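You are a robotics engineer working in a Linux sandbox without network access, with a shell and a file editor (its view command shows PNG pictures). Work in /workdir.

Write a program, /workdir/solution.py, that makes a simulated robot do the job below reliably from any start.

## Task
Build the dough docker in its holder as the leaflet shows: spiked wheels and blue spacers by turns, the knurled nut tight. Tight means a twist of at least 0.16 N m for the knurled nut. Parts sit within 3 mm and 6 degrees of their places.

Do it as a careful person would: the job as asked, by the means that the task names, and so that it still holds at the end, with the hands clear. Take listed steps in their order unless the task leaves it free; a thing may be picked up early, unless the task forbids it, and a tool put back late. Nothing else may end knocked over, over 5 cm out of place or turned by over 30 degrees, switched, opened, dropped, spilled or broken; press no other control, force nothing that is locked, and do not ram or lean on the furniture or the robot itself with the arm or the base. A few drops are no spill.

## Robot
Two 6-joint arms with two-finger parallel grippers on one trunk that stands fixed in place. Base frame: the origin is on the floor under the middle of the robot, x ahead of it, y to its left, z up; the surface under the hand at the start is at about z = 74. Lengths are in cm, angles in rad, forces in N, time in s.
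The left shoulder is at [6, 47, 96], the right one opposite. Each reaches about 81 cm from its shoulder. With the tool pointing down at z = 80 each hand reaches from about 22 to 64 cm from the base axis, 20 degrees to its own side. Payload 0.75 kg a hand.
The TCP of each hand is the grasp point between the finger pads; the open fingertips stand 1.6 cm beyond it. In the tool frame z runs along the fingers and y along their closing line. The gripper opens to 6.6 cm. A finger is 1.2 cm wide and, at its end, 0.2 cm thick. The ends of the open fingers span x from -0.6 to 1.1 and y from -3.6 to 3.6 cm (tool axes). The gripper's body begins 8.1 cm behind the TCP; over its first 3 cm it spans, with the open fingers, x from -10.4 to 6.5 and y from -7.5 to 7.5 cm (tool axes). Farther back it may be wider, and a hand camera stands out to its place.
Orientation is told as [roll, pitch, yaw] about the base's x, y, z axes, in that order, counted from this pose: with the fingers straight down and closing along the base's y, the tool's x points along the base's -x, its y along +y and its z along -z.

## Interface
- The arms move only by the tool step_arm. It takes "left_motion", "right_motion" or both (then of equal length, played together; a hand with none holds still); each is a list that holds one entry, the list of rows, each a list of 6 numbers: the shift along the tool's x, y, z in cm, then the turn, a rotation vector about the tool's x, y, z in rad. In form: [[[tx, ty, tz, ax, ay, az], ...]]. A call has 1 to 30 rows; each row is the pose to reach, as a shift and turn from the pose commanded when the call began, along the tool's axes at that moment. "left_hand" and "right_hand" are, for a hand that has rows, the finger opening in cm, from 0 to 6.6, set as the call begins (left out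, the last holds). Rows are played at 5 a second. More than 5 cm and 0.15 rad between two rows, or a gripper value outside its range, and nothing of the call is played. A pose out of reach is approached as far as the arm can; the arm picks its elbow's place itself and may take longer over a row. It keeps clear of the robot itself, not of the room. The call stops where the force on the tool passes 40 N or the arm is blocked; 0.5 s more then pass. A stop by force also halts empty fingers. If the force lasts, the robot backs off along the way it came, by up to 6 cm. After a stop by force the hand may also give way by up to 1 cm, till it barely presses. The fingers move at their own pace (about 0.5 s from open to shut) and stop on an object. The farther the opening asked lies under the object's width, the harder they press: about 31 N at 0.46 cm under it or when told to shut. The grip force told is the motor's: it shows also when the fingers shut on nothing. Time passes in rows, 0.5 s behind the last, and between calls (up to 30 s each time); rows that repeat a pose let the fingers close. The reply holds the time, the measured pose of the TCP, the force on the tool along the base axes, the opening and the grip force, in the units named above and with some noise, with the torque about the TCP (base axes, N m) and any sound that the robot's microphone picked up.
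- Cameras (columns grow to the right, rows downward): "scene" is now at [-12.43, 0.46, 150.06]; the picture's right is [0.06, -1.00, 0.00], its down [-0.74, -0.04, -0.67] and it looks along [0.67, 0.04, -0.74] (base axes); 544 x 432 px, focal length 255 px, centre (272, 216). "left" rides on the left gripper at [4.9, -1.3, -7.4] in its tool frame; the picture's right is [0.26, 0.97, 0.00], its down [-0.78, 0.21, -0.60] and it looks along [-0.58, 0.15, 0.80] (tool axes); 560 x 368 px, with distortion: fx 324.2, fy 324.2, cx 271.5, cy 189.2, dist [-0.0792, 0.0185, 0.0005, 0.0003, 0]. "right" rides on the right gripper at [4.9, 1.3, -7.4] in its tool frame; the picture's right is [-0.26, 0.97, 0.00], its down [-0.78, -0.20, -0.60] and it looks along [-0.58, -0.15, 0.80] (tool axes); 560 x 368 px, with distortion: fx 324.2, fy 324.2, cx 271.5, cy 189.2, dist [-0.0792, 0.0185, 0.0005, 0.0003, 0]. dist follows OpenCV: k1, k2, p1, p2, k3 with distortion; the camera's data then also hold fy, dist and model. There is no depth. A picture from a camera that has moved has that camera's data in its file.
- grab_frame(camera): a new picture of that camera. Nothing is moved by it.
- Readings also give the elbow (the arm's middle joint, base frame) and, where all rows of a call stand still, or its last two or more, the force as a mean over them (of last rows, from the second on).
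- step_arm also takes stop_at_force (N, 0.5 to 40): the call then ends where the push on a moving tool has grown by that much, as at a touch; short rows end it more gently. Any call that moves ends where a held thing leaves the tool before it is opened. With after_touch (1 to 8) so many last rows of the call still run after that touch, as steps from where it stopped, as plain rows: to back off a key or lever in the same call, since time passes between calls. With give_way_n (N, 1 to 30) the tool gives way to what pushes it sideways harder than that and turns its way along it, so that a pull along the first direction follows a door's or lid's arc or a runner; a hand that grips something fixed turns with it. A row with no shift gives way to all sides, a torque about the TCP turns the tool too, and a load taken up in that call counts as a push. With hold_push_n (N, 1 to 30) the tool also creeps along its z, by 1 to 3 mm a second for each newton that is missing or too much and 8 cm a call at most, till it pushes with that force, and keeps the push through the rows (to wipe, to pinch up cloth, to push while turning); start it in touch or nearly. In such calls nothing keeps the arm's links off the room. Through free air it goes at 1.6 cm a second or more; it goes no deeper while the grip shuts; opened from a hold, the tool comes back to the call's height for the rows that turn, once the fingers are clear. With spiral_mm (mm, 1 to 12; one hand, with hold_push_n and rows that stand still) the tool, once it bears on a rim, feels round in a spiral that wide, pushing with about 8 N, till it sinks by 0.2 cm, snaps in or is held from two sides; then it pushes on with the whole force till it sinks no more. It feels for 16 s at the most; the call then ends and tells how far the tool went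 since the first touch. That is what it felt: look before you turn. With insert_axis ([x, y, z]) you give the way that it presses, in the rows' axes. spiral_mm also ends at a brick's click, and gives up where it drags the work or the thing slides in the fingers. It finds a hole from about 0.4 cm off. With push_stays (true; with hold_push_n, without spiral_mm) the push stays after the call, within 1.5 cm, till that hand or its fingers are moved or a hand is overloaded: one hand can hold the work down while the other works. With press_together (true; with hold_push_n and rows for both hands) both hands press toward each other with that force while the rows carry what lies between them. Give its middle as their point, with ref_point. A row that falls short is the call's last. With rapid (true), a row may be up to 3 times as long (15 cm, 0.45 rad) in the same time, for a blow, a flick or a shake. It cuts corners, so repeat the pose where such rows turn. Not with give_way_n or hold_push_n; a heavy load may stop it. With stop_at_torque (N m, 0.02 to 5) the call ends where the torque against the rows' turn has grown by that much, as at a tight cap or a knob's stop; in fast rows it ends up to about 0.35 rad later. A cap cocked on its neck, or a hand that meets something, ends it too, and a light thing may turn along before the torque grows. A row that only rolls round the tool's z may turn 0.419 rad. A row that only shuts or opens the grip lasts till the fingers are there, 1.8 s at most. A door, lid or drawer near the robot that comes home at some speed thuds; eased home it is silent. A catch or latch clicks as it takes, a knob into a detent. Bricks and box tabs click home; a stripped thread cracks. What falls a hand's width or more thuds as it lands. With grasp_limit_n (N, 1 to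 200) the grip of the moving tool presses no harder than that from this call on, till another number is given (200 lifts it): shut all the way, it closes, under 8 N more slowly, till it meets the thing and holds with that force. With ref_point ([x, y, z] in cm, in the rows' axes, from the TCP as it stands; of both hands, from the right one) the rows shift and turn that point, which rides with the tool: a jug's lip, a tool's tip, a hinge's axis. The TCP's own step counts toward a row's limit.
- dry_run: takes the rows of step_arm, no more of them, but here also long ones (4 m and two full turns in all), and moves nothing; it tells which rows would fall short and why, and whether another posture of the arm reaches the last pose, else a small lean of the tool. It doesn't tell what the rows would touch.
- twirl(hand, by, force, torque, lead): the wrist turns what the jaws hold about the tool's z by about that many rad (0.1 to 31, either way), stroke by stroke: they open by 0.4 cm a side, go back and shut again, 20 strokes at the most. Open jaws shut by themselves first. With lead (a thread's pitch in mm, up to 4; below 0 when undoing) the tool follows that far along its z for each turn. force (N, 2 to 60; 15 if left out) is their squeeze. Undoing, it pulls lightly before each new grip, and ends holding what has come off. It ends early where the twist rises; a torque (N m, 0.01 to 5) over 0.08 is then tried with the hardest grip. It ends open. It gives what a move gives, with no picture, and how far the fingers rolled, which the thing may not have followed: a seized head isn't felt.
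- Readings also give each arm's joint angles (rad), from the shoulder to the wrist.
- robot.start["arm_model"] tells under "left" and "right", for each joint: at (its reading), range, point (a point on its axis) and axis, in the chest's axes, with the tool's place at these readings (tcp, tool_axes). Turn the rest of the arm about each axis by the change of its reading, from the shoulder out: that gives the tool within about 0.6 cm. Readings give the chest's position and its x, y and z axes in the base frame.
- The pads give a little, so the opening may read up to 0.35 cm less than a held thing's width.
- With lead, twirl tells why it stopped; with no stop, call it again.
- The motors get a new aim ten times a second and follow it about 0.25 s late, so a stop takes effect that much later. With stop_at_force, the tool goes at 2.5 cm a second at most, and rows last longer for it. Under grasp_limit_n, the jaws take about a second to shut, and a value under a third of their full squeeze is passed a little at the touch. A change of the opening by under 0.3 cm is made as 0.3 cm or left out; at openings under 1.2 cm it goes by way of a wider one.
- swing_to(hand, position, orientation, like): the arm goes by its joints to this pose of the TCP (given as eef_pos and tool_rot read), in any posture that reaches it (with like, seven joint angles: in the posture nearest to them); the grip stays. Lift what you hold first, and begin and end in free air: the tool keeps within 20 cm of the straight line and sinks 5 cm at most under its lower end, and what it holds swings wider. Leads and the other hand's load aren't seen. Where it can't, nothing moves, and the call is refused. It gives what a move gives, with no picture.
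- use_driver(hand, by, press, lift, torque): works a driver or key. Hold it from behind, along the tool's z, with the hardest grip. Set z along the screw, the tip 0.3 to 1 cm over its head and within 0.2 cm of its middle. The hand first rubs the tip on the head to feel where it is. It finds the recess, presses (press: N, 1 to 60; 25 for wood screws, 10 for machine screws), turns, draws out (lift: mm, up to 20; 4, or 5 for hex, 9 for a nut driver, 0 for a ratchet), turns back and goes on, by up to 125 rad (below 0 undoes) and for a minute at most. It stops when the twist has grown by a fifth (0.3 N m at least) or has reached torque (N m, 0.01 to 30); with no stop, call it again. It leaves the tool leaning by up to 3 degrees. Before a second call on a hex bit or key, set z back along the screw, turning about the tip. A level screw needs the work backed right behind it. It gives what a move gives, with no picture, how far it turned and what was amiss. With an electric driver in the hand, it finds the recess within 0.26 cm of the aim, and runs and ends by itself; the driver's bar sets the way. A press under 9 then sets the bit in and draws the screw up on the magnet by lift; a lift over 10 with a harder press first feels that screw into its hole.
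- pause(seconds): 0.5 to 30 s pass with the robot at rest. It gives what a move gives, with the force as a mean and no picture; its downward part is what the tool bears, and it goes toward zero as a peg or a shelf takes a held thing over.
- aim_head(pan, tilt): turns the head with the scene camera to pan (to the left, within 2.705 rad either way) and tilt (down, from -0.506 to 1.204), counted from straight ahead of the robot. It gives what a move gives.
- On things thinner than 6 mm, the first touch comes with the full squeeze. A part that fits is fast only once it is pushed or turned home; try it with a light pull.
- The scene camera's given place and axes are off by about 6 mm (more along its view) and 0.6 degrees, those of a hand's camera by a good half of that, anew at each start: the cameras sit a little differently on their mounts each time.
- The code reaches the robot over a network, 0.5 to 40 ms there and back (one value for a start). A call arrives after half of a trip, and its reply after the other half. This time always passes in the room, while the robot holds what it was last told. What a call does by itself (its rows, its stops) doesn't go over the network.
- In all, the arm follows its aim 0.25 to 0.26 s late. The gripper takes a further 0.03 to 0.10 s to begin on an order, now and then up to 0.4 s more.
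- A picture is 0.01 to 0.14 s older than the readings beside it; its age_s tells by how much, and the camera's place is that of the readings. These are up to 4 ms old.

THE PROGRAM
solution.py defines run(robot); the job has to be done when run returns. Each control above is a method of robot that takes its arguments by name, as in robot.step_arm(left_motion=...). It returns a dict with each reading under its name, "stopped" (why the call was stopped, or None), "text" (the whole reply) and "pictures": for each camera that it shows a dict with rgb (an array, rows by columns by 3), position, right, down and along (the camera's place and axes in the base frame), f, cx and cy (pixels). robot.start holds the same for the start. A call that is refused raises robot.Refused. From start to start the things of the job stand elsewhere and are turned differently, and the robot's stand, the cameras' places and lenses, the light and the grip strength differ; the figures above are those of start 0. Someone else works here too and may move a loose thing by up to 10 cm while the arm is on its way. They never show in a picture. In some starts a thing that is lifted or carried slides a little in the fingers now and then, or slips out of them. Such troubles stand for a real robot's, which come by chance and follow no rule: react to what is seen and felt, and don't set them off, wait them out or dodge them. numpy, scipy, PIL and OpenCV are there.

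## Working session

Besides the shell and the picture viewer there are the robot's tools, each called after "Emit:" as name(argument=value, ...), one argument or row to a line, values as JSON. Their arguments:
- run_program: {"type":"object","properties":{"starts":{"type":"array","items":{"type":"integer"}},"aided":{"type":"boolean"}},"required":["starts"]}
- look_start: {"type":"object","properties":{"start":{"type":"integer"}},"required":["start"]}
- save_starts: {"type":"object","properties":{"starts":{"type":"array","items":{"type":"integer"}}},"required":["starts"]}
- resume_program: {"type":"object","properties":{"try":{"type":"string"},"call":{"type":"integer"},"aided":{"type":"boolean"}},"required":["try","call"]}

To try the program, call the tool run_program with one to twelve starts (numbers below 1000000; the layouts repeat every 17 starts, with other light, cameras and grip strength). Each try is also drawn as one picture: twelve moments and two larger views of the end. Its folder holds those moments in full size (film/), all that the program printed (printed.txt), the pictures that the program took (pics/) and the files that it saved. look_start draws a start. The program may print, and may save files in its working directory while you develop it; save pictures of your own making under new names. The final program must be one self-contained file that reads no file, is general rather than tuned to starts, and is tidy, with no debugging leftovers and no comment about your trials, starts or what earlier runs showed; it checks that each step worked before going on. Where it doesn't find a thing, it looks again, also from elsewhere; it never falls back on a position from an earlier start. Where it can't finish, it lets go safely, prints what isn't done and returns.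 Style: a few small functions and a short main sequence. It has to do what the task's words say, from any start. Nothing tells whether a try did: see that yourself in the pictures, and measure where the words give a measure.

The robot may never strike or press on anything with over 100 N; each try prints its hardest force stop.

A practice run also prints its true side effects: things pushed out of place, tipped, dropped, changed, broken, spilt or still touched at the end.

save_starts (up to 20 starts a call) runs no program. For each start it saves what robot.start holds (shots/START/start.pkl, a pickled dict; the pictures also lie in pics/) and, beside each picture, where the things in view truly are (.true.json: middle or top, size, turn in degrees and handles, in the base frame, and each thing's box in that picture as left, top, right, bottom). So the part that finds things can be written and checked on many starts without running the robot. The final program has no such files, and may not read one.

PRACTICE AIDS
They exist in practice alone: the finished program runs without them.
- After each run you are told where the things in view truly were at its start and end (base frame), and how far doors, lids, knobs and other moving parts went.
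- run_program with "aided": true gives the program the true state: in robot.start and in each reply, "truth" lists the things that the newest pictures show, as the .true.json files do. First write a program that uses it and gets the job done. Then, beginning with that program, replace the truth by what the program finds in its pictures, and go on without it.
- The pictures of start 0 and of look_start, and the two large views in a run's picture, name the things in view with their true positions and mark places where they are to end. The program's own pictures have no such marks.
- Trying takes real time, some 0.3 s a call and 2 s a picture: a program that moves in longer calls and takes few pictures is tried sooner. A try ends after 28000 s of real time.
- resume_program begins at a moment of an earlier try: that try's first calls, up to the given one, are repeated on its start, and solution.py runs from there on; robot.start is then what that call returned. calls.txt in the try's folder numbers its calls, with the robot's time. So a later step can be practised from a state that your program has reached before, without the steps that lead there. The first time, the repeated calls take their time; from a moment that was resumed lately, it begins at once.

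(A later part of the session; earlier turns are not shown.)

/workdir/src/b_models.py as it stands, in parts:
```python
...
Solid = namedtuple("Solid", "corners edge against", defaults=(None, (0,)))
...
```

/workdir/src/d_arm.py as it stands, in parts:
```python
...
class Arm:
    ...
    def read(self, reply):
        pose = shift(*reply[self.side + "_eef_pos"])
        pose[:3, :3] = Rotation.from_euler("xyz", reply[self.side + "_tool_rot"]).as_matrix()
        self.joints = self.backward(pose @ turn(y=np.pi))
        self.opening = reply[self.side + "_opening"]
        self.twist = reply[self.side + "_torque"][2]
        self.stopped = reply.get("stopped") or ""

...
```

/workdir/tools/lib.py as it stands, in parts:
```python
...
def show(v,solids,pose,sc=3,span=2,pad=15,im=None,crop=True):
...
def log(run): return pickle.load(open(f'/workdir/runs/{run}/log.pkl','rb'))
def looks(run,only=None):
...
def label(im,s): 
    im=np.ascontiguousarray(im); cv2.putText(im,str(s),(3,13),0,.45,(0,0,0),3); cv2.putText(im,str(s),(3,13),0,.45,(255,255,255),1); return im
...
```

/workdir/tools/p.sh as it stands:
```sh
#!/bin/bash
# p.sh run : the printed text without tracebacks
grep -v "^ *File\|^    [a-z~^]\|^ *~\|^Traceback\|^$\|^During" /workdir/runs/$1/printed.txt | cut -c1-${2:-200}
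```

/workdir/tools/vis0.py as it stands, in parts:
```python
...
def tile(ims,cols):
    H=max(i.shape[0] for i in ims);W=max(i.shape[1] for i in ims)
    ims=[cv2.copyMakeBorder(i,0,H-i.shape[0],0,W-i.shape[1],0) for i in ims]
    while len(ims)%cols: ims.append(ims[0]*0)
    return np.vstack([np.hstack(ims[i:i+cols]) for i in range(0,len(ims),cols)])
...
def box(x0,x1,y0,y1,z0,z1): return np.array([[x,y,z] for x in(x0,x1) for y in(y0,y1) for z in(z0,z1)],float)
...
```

```bash
cd /workdir; tools/p.sh 035_start11 170 | grep -v "shut_on\|== mark"| head -130
```

```text
[6 6s]   locate_holder [51.39 -2.13] 111.8 true ([51.3, -1.0, 79.4], 112.0, 0)
[8 14s]   learn_from_holder True {4: 0.84}
[11 26s]   learn_from_holder True {4: 1.0}
[13 28s]   learn_from_holder True {4: 1.0}
[13 28s]   calibrate left [50.94 -1.9 ] 110.3 true ([51.3, -1.0, 79.4], 112.0, 0)
[16 41s]   learn_from_holder True {4: 0.98}
[19 52s]   learn_from_holder True {4: 1.0}
[21 55s]   learn_from_holder True {4: 0.9}
[21 55s]   calibrate right [51.49 -1.46] 111.2 true ([51.3, -1.0, 79.4], 112.0, 0)
[21 55s]   search True {'wheel': 5, 'spacer': 4, 'nut': 1, 'frame': 1}
[21 55s]   plan_pull [-8. 20.  0.] []
[21 55s] pull [-2.67  6.67  0.  ] [51.49 -1.46] 111.2 true ([51.3, -1.0, 79.4], 112.0, 0)
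[26 66s]   land -0.01 [ 0.09  0.12 -0.01] [-2.7, -2.5, 1.2]
[30 77s]   !! step_arm stopped in row 12 (right hand): the held thing left the tool; the commanded pose is now the measured one []
[35 83s]   learn_from_holder True {4: 0.97}
[35 83s]   calibrate right [49.74  3.13] 114.4 true ([49.6, 3.5, 79.4], 115.0, 0)
[35 83s]   pull [49.74  3.13] 114.4 true ([49.6, 3.5, 79.4], 115.0, 0)
[35 83s]   plan_pull [-10.  12.   0.] [('wheel', array([32.69, 20.11]))]
[38 98s]   measure left lean 0.01 wheel [32.21 19.67 73.94] moved 0.7 true ([32.3, 20.2, 74.7], 69.0, 0)
[41 102s]   land -0.03 [-0.01  0.04 -0.03] [-0.6, 0.9, 0.0]
[45 110s]   land 0.02 [ 0.14 -0.23  0.02] [-2.4, 1.3, 0.9]
[47 113s]   put_down [48.14 33.75]
[47 113s]   plan_pull [-10.  12.   0.] []
[47 113s] pull [-5.  6.  0.] [49.74  3.13] 114.4 true ([49.6, 3.5, 79.4], 115.0, 0)
[54 128s]   land 0.21 [0.1  0.04 0.21] [-4.2, -2.7, 3.9]
[63 148s]   learn_from_holder False {4: 0.86}
[65 151s]   learn_from_holder True {4: 0.93}
[65 151s]   calibrate right [43.15 11.11] 114.0 true ([42.9, 11.4, 79.4], 115.0, 0)
[65 151s]   pull [43.15 11.11] 114.0 true ([42.9, 11.4, 79.4], 115.0, 0)
[65 151s]   plan_pull [-2.  4.  0.] []
[65 151s] pull [-2.  4.  0.] [43.15 11.11] 114.0 true ([42.9, 11.4, 79.4], 115.0, 0)
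[71 174s]   land -0.0 [-0.18  0.03 -0.  ] [-3.1, 4.1, 1.2]
[80 187s]   learn_from_holder True {4: 1.0}
[80 187s]   calibrate left [41.06 16.25] 112.5 true ([41.3, 16.4, 79.4], 113.0, 0)
[80 187s]   pull [41.06 16.25] 112.5 true ([41.3, 16.4, 79.4], 113.0, 0)
[83 194s]   measure right lean 0.01 frame [ 38.29 -27.69  73.85] moved 0.0 true ([38.2, -28.3, 75.3], -105.0, 88)
[87 201s]   land -0.14 [-0.06 -0.03 -0.14] [-0.4, -0.4, 2.2]
[90 208s] SETBACK no way to take the frame by its axle @ attempt>set_frame>hand_over>take_top
[92 212s]   locate_holder [41.57 15.26] 112.8 true ([41.3, 16.4, 79.4], 113.0, 0)
[94 217s]   learn_from_holder True {4: 0.98}
[94 217s]   calibrate left [41.12 16.14] 112.4 true ([41.3, 16.4, 79.4], 113.0, 0)
[94 217s]   search True {'wheel': 5, 'spacer': 4, 'nut': 1}
[96 226s] SETBACK no way to take the frame by its axle @ attempt>set_frame>hand_over>take_top
[98 230s]   locate_holder [41.56 15.25] 112.8 true ([41.3, 16.4, 79.4], 113.0, 0)
[100 236s]   learn_from_holder True {4: 1.0}
[100 236s]   calibrate left [41.28 16.16] 112.5 true ([41.3, 16.4, 79.4], 113.0, 0)
[103 246s]   land -0.23 [ 0.05  0.42 -0.23] [-2.0, 0.3, -1.0]
[105 249s]   put_down [48.14 33.75]
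[173 397s]   search True {'frame': 1, 'nut': 1, 'wheel': 5, 'spacer': 4}
[175 400s]   measure right lean -0.01 frame [ 42.07 -40.59  73.77] moved 0.0 true ([41.8, -41.0, 75.3], -118.0, 88)
[178 406s]   land -0.08 [ 0.04  0.09 -0.08] [-0.6, 1.2, 1.9]
[185 419s]   find_tip [33.13 -9.42 98.23] off [-0.22 -0.03  0.49] score 0.9
[189 425s]   land 0.13 [ 0.06 -0.2   0.13] [-2.2, 3.2, 0.8]
[193 431s]   hand_over 0.63 [ 29.17 -18.43  91.16] ([27.1, -14.9, 89.8], -151.0, 12)
[195 435s]   !! step_arm None ['left hand out of reach, approached as far as the arm can: row 5 (row 5: the arm is stretched; short by 0.5 cm and 0.052 rad)']
[198 444s] SETBACK the frame is not to be seen over the holder @ attempt>set_frame>insert>sight_frame
[200 448s]   locate_holder [44.69  9.82] 111.3 true ([44.5, 10.9, 79.4], 112.0, 0)
[202 452s]   learn_from_holder True {4: 0.94}
[202 452s]   calibrate right [44.83 10.48] 110.9 true ([44.5, 10.9, 79.4], 112.0, 0)
[202 452s]   search True {'wheel': 5, 'spacer': 4, 'nut': 1}
[202 452s]   plan_pull [-4.  4.  0.] []
[202 452s] pull [-4.  4.  0.] [44.83 10.48] 110.9 true ([44.5, 10.9, 79.4], 112.0, 0)
[207 466s]   land -0.08 [ 0.09  0.05 -0.08] [-3.1, -3.6, 0.7]
[216 484s]   learn_from_holder True {4: 0.87}
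[216 484s]   calibrate right [42.06 14.09] 108.5 true ([41.6, 14.6, 79.4], 109.0, 0)
[216 484s]   pull [42.06 14.09] 108.5 true ([41.6, 14.6, 79.4], 109.0, 0)
[219 491s]   sight_frame {4: 0.83, 8: 0.84} [ -0.45   2.21   3.23  10.13   2.26 -13.13] lean 0.04 seat [43.92  7.16 91.04] ([42.4, 15.8, 85.7], 96.0, 11) None
[221 493s]   sight_frame {4: 0.82, 8: 0.91} [-0.43 -0.21  3.64  0.34 -0.1   0.94] lean 0.04 seat [44.08  7.35 90.56] ([41.5, 15.7, 86.4], 110.0, 1) None
[223 495s]   sight_frame {4: 0.81, 8: 0.85} [-0.13 -0.07  2.03 -0.08 -0.18  0.07] lean 0.04 seat [44.11  7.34 90.63] ([41.4, 16.0, 84.8], 109.0, 0) None
[225 497s]   sight_frame {4: 0.83, 8: 0.89} [ 0.1  -0.14  1.49  0.02 -0.03 -0.32] lean 0.04 seat [43.96  7.16 91.12] ([41.3, 16.1, 84.7], 109.0, 0) None
[227 499s]   sight_frame {4: 0.81, 8: 0.89} [ 0.29 -0.05  1.71  0.23 -0.21  0.17] lean 0.04 seat [43.99  7.15 91.1 ] ([41.1, 16.2, 85.0], 109.0, 1) None
[229 501s]   sight_frame {4: 0.82, 8: 0.9} [-0.14  0.07  2.9  -0.39 -0.24  0.36] lean 0.04 seat [44.12  7.34 90.66] ([41.2, 15.9, 85.7], 109.0, 0) None
[231 503s]   sight_frame {4: 0.8, 8: 0.88} [-0.07 -0.09  2.02 -0.02  0.18 -0.09] lean 0.04 seat [44.1   7.34 90.66] ([41.4, 16.1, 84.8], 109.0, 0) None
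[233 504s]   sight_frame {4: 0.82, 8: 0.87} [-0.03 -0.06  1.94 -0.07 -0.12 -0.06] lean 0.04 seat [44.1   7.34 90.62] ([41.3, 16.1, 84.7], 109.0, 0) None
[234 506s]     sink 1.23 [ 0.11 -0.11  1.23] [1.6, -3.1, 6.9] ([41.4, 16.1, 84.7], 109.0, 0)
[235 506s]   sight_frame {4: 0.81, 8: 0.91} [-0.07 -0.04  1.86  0.28 -0.05 -0.08] lean 0.02 seat [44.1   7.33 90.72] ([41.4, 16.1, 84.7], 109.0, 0) None
[236 508s]     sink 1.17 [ 0.11 -0.02  1.17] [3.2, -3.4, 3.0] ([41.3, 16.0, 84.6], 109.0, 0)
[237 508s]   sight_frame {4: 0.82, 8: 0.86} [-0.11 -0.1   1.88 -0.26  0.07  0.44] lean 0.03 seat [44.13  7.32 90.7 ] ([41.3, 16.0, 84.6], 109.0, 0) None
[239 510s]   sight_frame {4: 0.81, 8: 0.88} [-0.21 -0.    2.31  0.26  1.37  0.38] lean 0.03 seat [44.11  7.36 90.72] ([41.3, 16.1, 84.9], 109.0, 1) None
[241 511s]   sight_frame {4: 0.8, 8: 0.93} [ 0.09  0.11  2.22 -0.12  0.08 -0.2 ] lean 0.03 seat [44.09  7.35 90.71] ([41.1, 16.2, 85.0], 109.0, 0) None
[243 514s]   sight_frame {4: 0.82, 8: 0.9} [ 0.   -0.07  2.03  0.17 -0.01  0.06] lean 0.03 seat [44.11  7.35 90.6 ] ([41.4, 16.1, 84.8], 109.0, 0) None
[244 516s]     sink 1.25 [ 0.37 -0.15  1.25] [2.0, -1.0, 13.0] ([41.6, 15.9, 84.7], 109.0, 1)
[245 516s]   sight_frame {4: 0.83, 8: 0.84} [-0.12 -0.34  1.64  0.3  -0.19  0.57] lean 0.01 seat [44.05  7.21 90.92] ([41.6, 15.9, 84.7], 109.0, 1) None
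[247 517s]   sight_frame {4: 0.79, 8: 0.94} [-0.19 -0.33  1.44 -0.21  1.17 -0.47] lean 0.01 seat [43.98  7.18 91.15] ([41.5, 16.0, 84.5], 109.0, 1) None
[249 519s]   sight_frame {4: 0.82, 8: 0.87} [ 0.05 -0.14  1.95 -0.08  0.56 -0.12] lean 0.02 seat [43.97  7.15 91.13] ([41.2, 16.1, 85.1], 109.0, 0) None
[251 522s]   sight_frame {4: 0.8, 8: 0.89} [-0.03  0.04  2.41 -0.   -0.03  0.65] lean 0.02 seat [44.08  7.37 90.74] ([41.1, 16.0, 85.2], 110.0, 0) None
[253 524s]   sight_frame {4: 0.81, 8: 0.92} [-0.13 -0.18  1.53 -0.06  0.56 -0.54] lean 0.02 seat [43.96  7.14 91.1 ] ([41.4, 15.9, 84.6], 109.0, 0) None
[255 526s]   sight_frame {4: 0.82, 8: 0.89} [-0.05  0.26  2.64  0.08 -0.2   0.15] lean 0.02 seat [44.11  7.35 90.66] ([41.1, 16.0, 85.4], 109.0, 1) None
[257 528s]   sight_frame {4: 0.79, 8: 0.93} [-0.08 -0.21  2.09  0.02  0.15 -0.13] lean 0.02 seat [43.96  7.18 91.1 ] ([41.3, 15.9, 85.2], 109.0, 0) None
[259 530s]   sight_frame {4: 0.8, 8: 0.89} [ 0.07  0.01  1.58  0.13 -0.1  -0.02] lean 0.02 seat [43.96  7.17 91.14] ([41.1, 16.0, 84.8], 109.0, 0) None
[261 533s]   sight_frame {4: 0.81, 8: 0.87} [ 0.05 -0.07  1.78  0.13 -0.08  0.08] lean 0.02 seat [43.96  7.16 91.13] ([41.2, 16.0, 85.0], 109.0, 0) None
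[262 535s]     sink 0.74 [ 0.19 -0.16  0.74] [2.0, -0.1, 9.7] ([41.3, 15.7, 84.7], 109.0, 0)
[263 535s]   sight_frame {4: 0.8, 8: 0.91} [-0.22 -0.12  1.52 -0.08 -0.03  0.04] lean 0.01 seat [43.99  7.17 91.05] ([41.3, 15.7, 84.7], 109.0, 0) None
[265 537s]   sight_frame {4: 0.78, 8: 0.87} [-0.05 -0.01  1.49  0.03  0.19 -0.14] lean 0.02 seat [43.97  7.16 91.08] ([41.1, 15.9, 84.7], 109.0, 0) None
[267 540s]   sight_frame {4: 0.79, 8: 0.86} [ 0.1   0.09  1.74  0.11 -0.12 -0.15] lean 0.02 seat [43.98  7.16 91.12] ([41.0, 16.0, 85.0], 109.0, 0) None
[269 542s]   sight_frame {4: 0.8, 8: 0.91} [ 0.15  0.14  2.07  0.27 -0.23  0.37] lean 0.02 seat [43.95  7.13 91.16] ([40.9, 16.0, 85.3], 109.0, 1) None
[271 544s]   sight_frame {4: 0.8, 8: 0.9} [ 0.    0.27  2.52  0.2  -0.23  0.5 ] lean 0.02 seat [44.09  7.34 90.71] ([41.0, 16.0, 85.4], 109.0, 1) None
[273 546s]   sight_frame {4: 0.81, 8: 0.88} [-0.01 -0.06  1.57  0.06  0.07 -0.54] lean 0.02 seat [43.96  7.16 91.09] ([41.2, 16.0, 84.7], 109.0, 0) None
[275 548s]   sight_frame {4: 0.84, 8: 0.87} [ 0.22  0.05  1.59  0.26 -0.2  -0.02] lean 0.02 seat [43.93  7.14 91.13] ([41.0, 16.1, 84.8], 109.0, 1) None
[277 550s]   sight_frame {4: 0.82, 8: 0.87} [ 0.22  0.07  1.71  0.1  -0.23  0.08] lean 0.02 seat [43.99  7.15 91.09] ([41.0, 16.1, 84.9], 109.0, 1) None
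[279 552s]   sight_frame {4: 0.8, 8: 0.87} [ 0.16  0.13  1.88  0.15 -0.22  0.92] lean 0.02 seat [44.04  7.21 90.94] ([41.0, 16.0, 85.0], 109.0, 0) None
[281 554s]   sight_frame {4: 0.81, 8: 0.85} [ 0.12 -0.01  1.85  0.04 -0.09 -0.65] lean 0.02 seat [43.96  7.15 91.13] ([41.2, 16.0, 85.1], 108.0, 0) None
[283 556s]   sight_frame {4: 0.8, 8: 0.92} [-0.11 -0.08  1.85 -0.11  0.29 -0.15] lean 0.02 seat [43.99  7.16 91.15] ([41.2, 15.9, 85.0], 109.0, 0) None
[285 558s]   sight_frame {4: 0.81, 8: 0.88} [ 0.08  0.03  1.91  0.11 -0.11 -0.16] lean 0.02 seat [43.93  7.15 91.12] ([41.1, 16.0, 85.1], 109.0, 0) None
[286 560s]     sink 0.78 [ 0.18 -0.12  0.78] [-1.3, 1.4, 4.8] ([41.2, 15.7, 84.6], 109.0, 0)
[287 560s]   sight_frame {4: 0.82, 8: 0.9} [-0.43  0.08  1.88 -0.19  0.4   0.46] lean 0.02 seat [44.13  7.38 90.73] ([41.2, 15.7, 84.6], 109.0, 0) None
[289 562s]   sight_frame {4: 0.8, 8: 0.84} [ 0.05  0.24  1.91  0.23 -0.24 -0.09] lean 0.02 seat [44.07  7.36 90.7 ] ([41.1, 16.1, 84.7], 109.0, 1) None
[291 564s]   sight_frame {4: 0.8, 8: 0.88} [ 0.04 -0.05  2.14  0.09  0.09  0.13] lean 0.03 seat [44.09  7.37 90.64] ([41.3, 16.2, 84.9], 109.0, 0) None
[292 566s]     sink 1.26 [ 0.27 -0.29  1.26] [2.3, -1.9, 10.2] ([41.5, 15.8, 84.7], 109.0, 0)
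[293 566s]   sight_frame {4: 0.83, 8: 0.9} [-0.26 -0.35  1.7  -0.29  0.13  0.79] lean 0.01 seat [44.04  7.21 90.88] ([41.5, 15.8, 84.7], 109.0, 0) None
[295 568s]   sight_frame {4: 0.8, 8: 0.88} [-0.29 -0.02  2.21 -0.19  0.79 -0.14] lean 0.02 seat [44.11  7.33 90.77] ([41.4, 15.9, 84.9], 109.0, 1) None
[297 570s]   sight_frame {4: 0.79, 8: 0.87} [ 0.05 -0.14  2.04  0.07  0.28 -0.25] lean 0.02 seat [43.95  7.15 91.12] ([41.3, 16.1, 85.2], 109.0, 0) None
[299 574s] SETBACK the frame's foot did not go into the socket @ attempt>set_frame>insert
[301 577s]   locate_holder [41.83 13.47] 108.3 true ([41.6, 14.6, 79.4], 109.0, 0)
[303 581s]   learn_from_holder True {4: 1.0}
[303 581s]   calibrate right [42.01 14.01] 108.1 true ([41.6, 14.6, 79.4], 109.0, 0)
[303 581s]   search True {'wheel': 5, 'spacer': 4, 'nut': 1}
[306 588s]   sight_frame {4: 0.82, 8: 0.89} [-1.31  0.95  3.74  2.88  0.6  -1.04] lean 0.06 seat [44.07  7.42 90.75] ([41.3, 14.9, 86.5], 108.0, 3) None
[308 590s]   sight_frame {4: 0.81, 8: 0.91} [ 0.3  -0.32  2.91  0.42 -0.15  0.07] lean 0.07 seat [43.97  7.19 91.07] ([41.4, 16.3, 86.1], 109.0, 1) None
[310 592s]   sight_frame {4: 0.81, 8: 0.9} [ 0.3  -0.48  1.99 -0.21 -0.18  0.27] lean 0.06 seat [43.98  7.17 91.15] ([41.4, 16.3, 85.2], 109.0, 0) None
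[312 594s]   sight_frame {4: 0.78, 8: 0.89} [ 0.48  0.04  2.8   0.07 -0.81  0.07] lean 0.06 seat [43.99  7.19 91.14] ([41.0, 16.3, 86.1], 109.0, 1) None
[314 596s]   sight_frame {4: 0.8, 8: 0.89} [-0.2   0.02  1.96  0.12  0.5  -0.05] lean 0.07 seat [43.98  7.16 91.13] ([41.2, 15.8, 85.1], 109.0, 1) None
[316 598s]   sight_frame {4: 0.79, 8: 0.87} [ 0.1   0.05  2.35  0.2  -0.02  0.36] lean 0.07 seat [43.99  7.17 91.1 ] ([41.0, 16.0, 85.5], 109.0, 0) None
[318 601s]   sight_frame {4: 0.79, 8: 0.89} [-0.18 -0.24  2.18 -0.39  0.45  0.  ] lean 0.07 seat [43.96  7.17 91.14] ([41.3, 15.9, 85.3], 109.0, 0) None
[320 603s]   sight_frame {4: 0.78, 8: 0.87} [ 0.12 -0.03  2.17  0.   -0.18  0.  ] lean 0.07 seat [43.94  7.18 91.15] ([41.1, 16.0, 85.4], 109.0, 0) None
[322 605s]   sight_frame {4: 0.81, 8: 0.89} [-0.03 -0.03  2.22 -0.06  0.12  0.02] lean 0.07 seat [43.97  7.18 91.13] ([41.1, 15.9, 85.4], 109.0, 0) None
[323 607s]     sink 0.74 [ 0.23 -0.27  0.74] [0.9, -0.4, 7.5] ([41.3, 15.6, 84.6], 109.0, 0)
[324 607s]   sight_frame {4: 0.81, 8: 0.88} [-0.36 -0.13  1.48 -0.01  0.25  0.01] lean 0.07 seat [43.98  7.14 91.11] ([41.3, 15.6, 84.6], 109.0, 0) None
[326 609s]   sight_frame {4: 0.79, 8: 0.88} [-0.04  0.06  1.77  0.04  0.1   0.01] lean 0.07 seat [43.96  7.18 91.11] ([41.1, 15.9, 84.9], 109.0, 0) None
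[327 612s]     sink 0.81 [ 0.11 -0.28  0.81] [1.6, -2.2, 7.1] ([41.3, 15.6, 84.6], 109.0, 1)
```

```bash
cd /workdir; cat > tools/see2.py <<'E'
# see2.py run n1,n2,.. callers scale cols [x0 y0 x1 y1]
import sys
exec(open('/workdir/tools/lib.py').read())
run=sys.argv[1]; ns=[int(x) for x in sys.argv[2].split(',')]; who=sys.argv[3].split(',') if sys.argv[3] else None; sc=float(sys.argv[4]); cols=int(sys.argv[5]); box=[int(int(x)*sc) for x in sys.argv[6:10]]
L=log(run); V=looks(run,ns); ims=[]
for n,v in V.items():
    im=cv2.resize(v.picture['rgb'][:,:,::-1],None,fx=sc,fy=sc,interpolation=cv2.INTER_CUBIC); best={}
    for e in L:
        if e[0]=='fit' and e[1]==n and (who is None or e[9] in who):
            key=(e[9],len(e[5]),tuple(np.round(e[7][:2,3]/6)) if e[9]=='note' else 0)
            if key not in best or e[8]>=best[key][8]: best[key]=e
    txt=[]
    for key,e in best.items():
        v.pose=e[3]; v.hidden=np.frombuffer(zlib.decompress(e[4]),np.uint8).reshape(v.hidden.shape)
        if key[0]!='note' or e[8]>.3: show(v,[Solid(*s) for s in e[5]],e[7],sc,im=im,crop=False)
        if key[0]!='note': txt.append(f'{key[0][:9]} {e[8]:.2f}')
    if box: im=im[box[1]:box[3],box[0]:box[2]]
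    ims.append(label(im[::-1,::-1],f'{n} {v.side} '+' '.join(txt)))
cv2.imwrite('/workdir/v/a.png',tile(ims,cols))
E
python3 tools/see2.py 035_start2 91,95,135,249 sight_frame 1.5 2; cp v/a.png v/b.png; python3 tools/see2.py 035_start11 231,235,261,370 sight_frame 1.5 2
```

```text
(no output)
```

View /workdir/v/b.png

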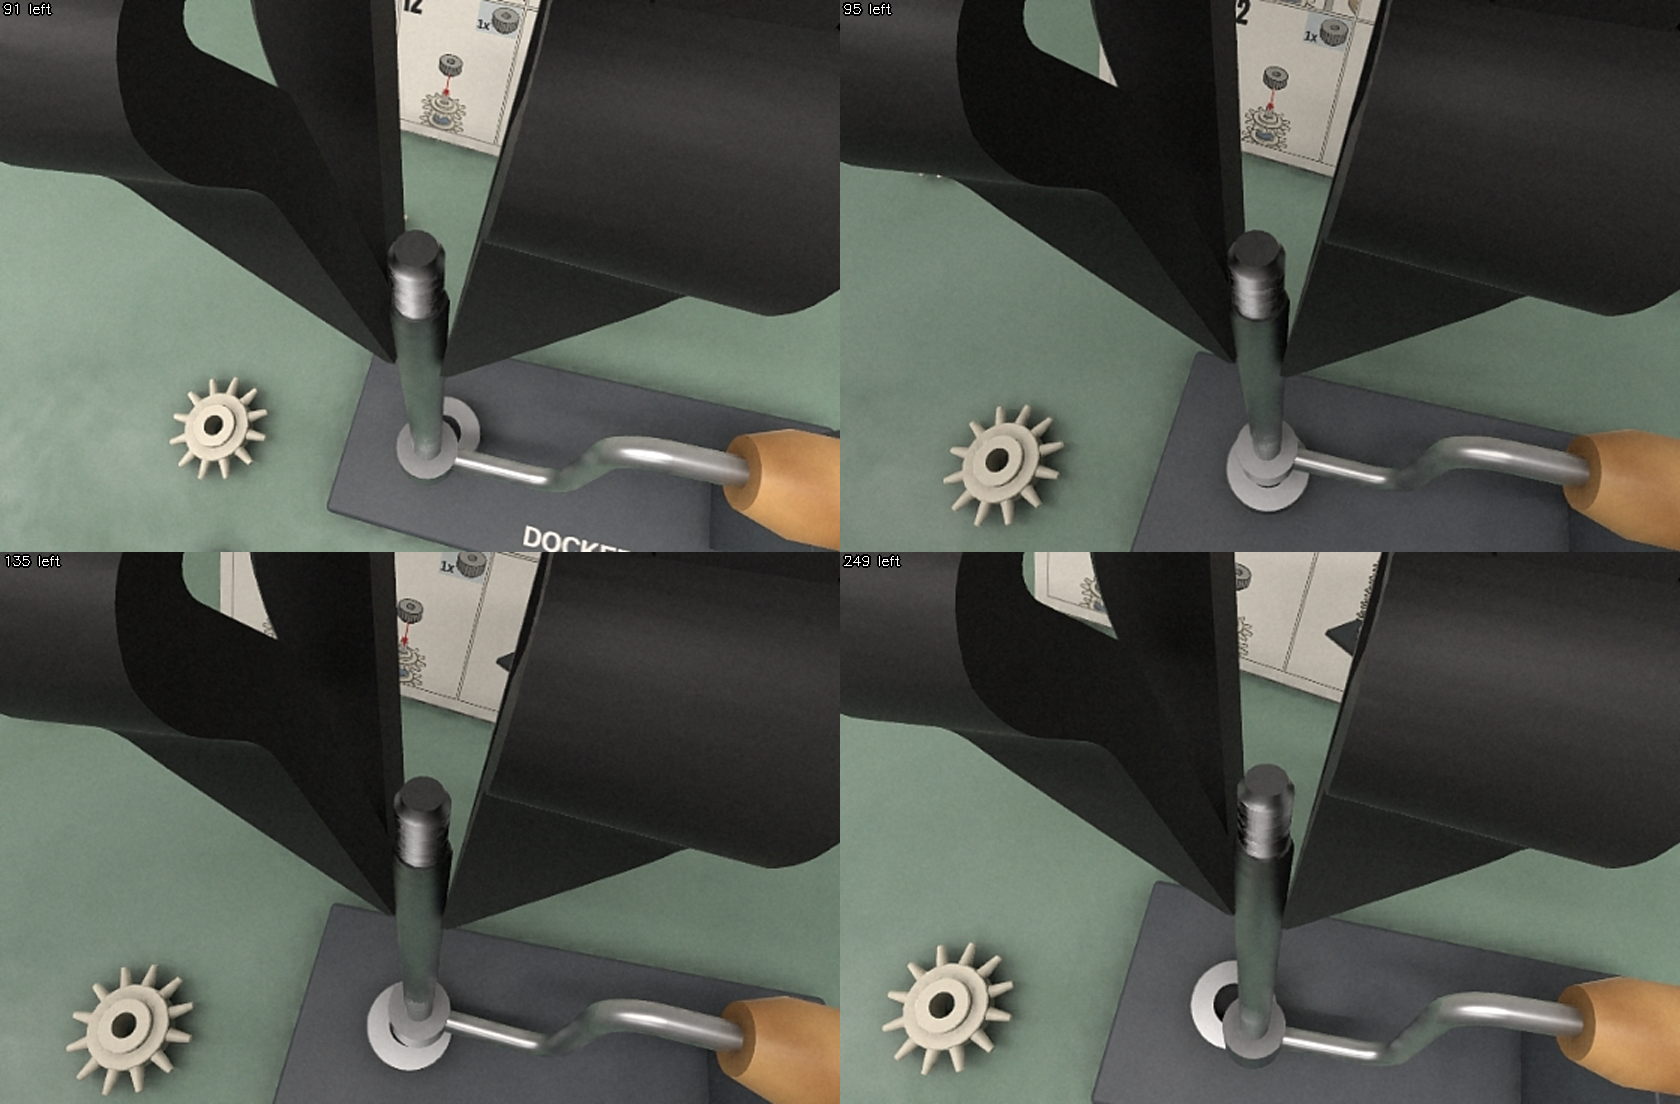

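View /workdir/v/a.png

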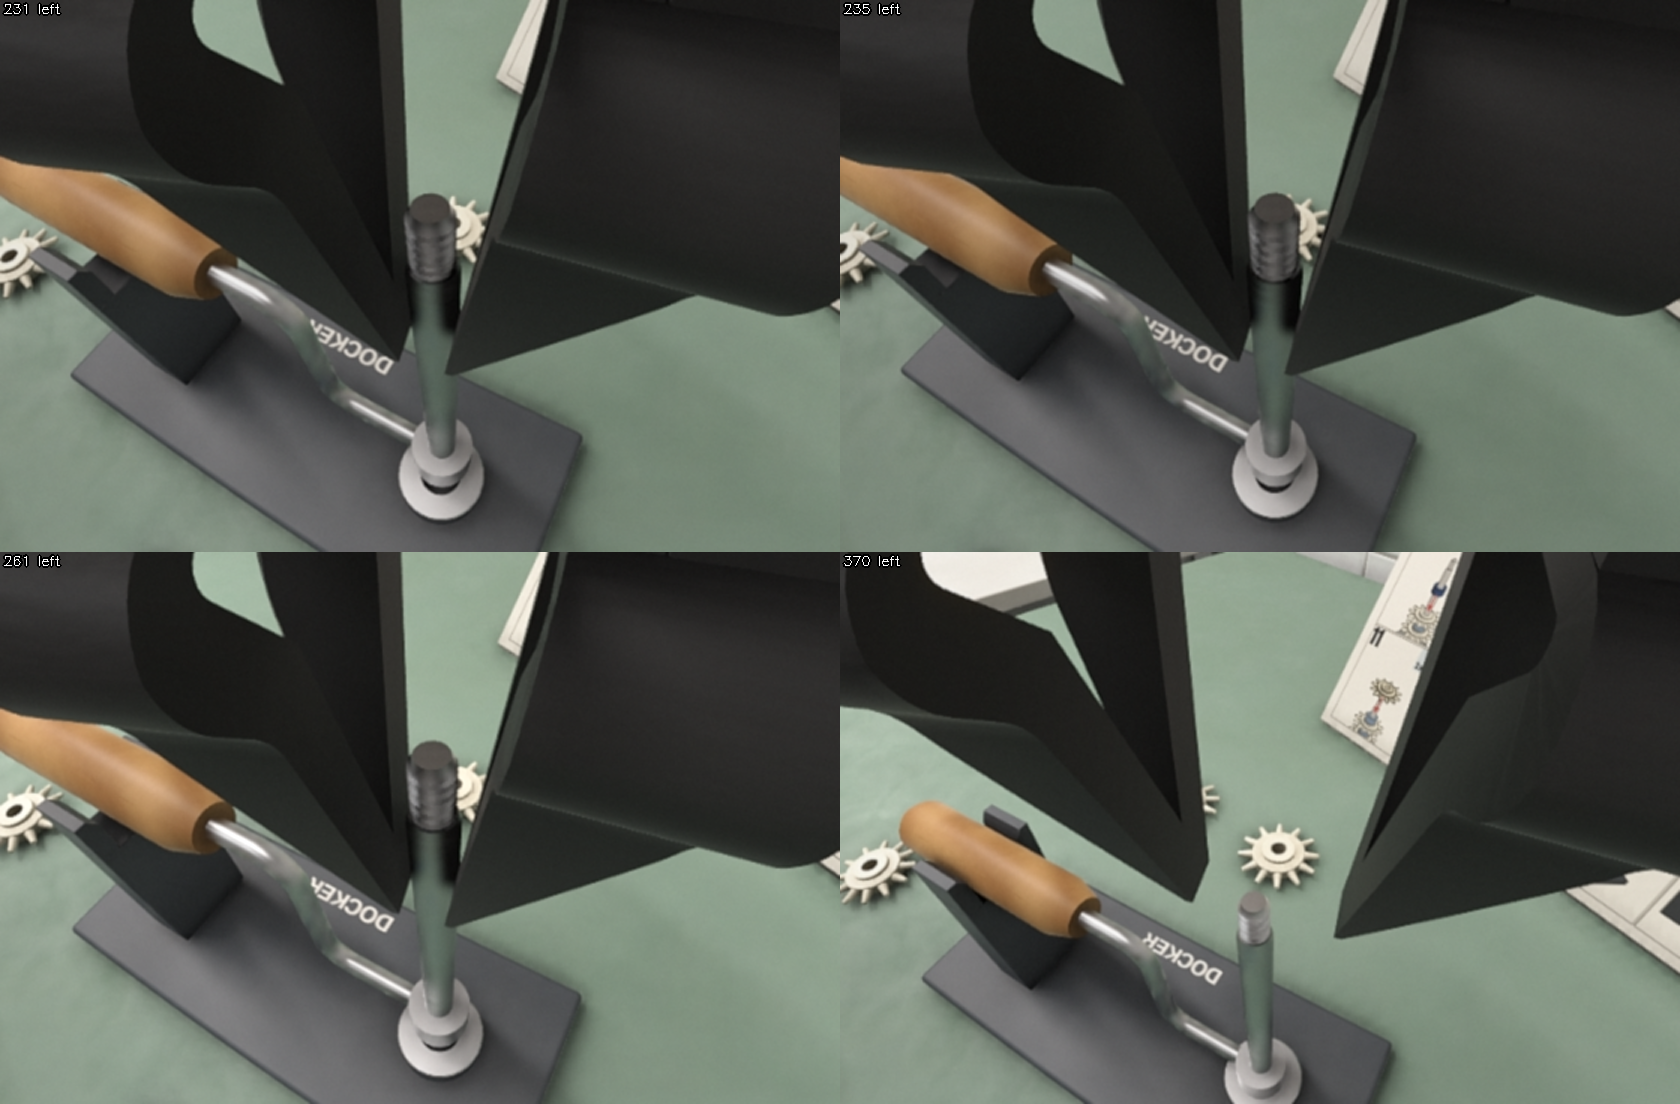

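```bash
cd /workdir; python3 - <<'E'
exec(open('/workdir/tools/lib.py').read())
L=log('035_start2')
from collections import Counter
print(Counter((e[1],e[9],len(e[5])) for e in L if e[0]=='fit' and e[1] in (91,95,249)))
E
python3 tools/see2.py 035_start2 91,95,97,135,145,249 "" 3 3 150 30 370 270
```

```text
Counter({(91, 'fit_logged', 8): 25, (95, 'fit_logged', 8): 25, (249, 'fit_logged', 8): 25, (91, 'fit_logged', 4): 1, (95, 'fit_logged', 4): 1, (249, 'fit_logged', 4): 1})
```

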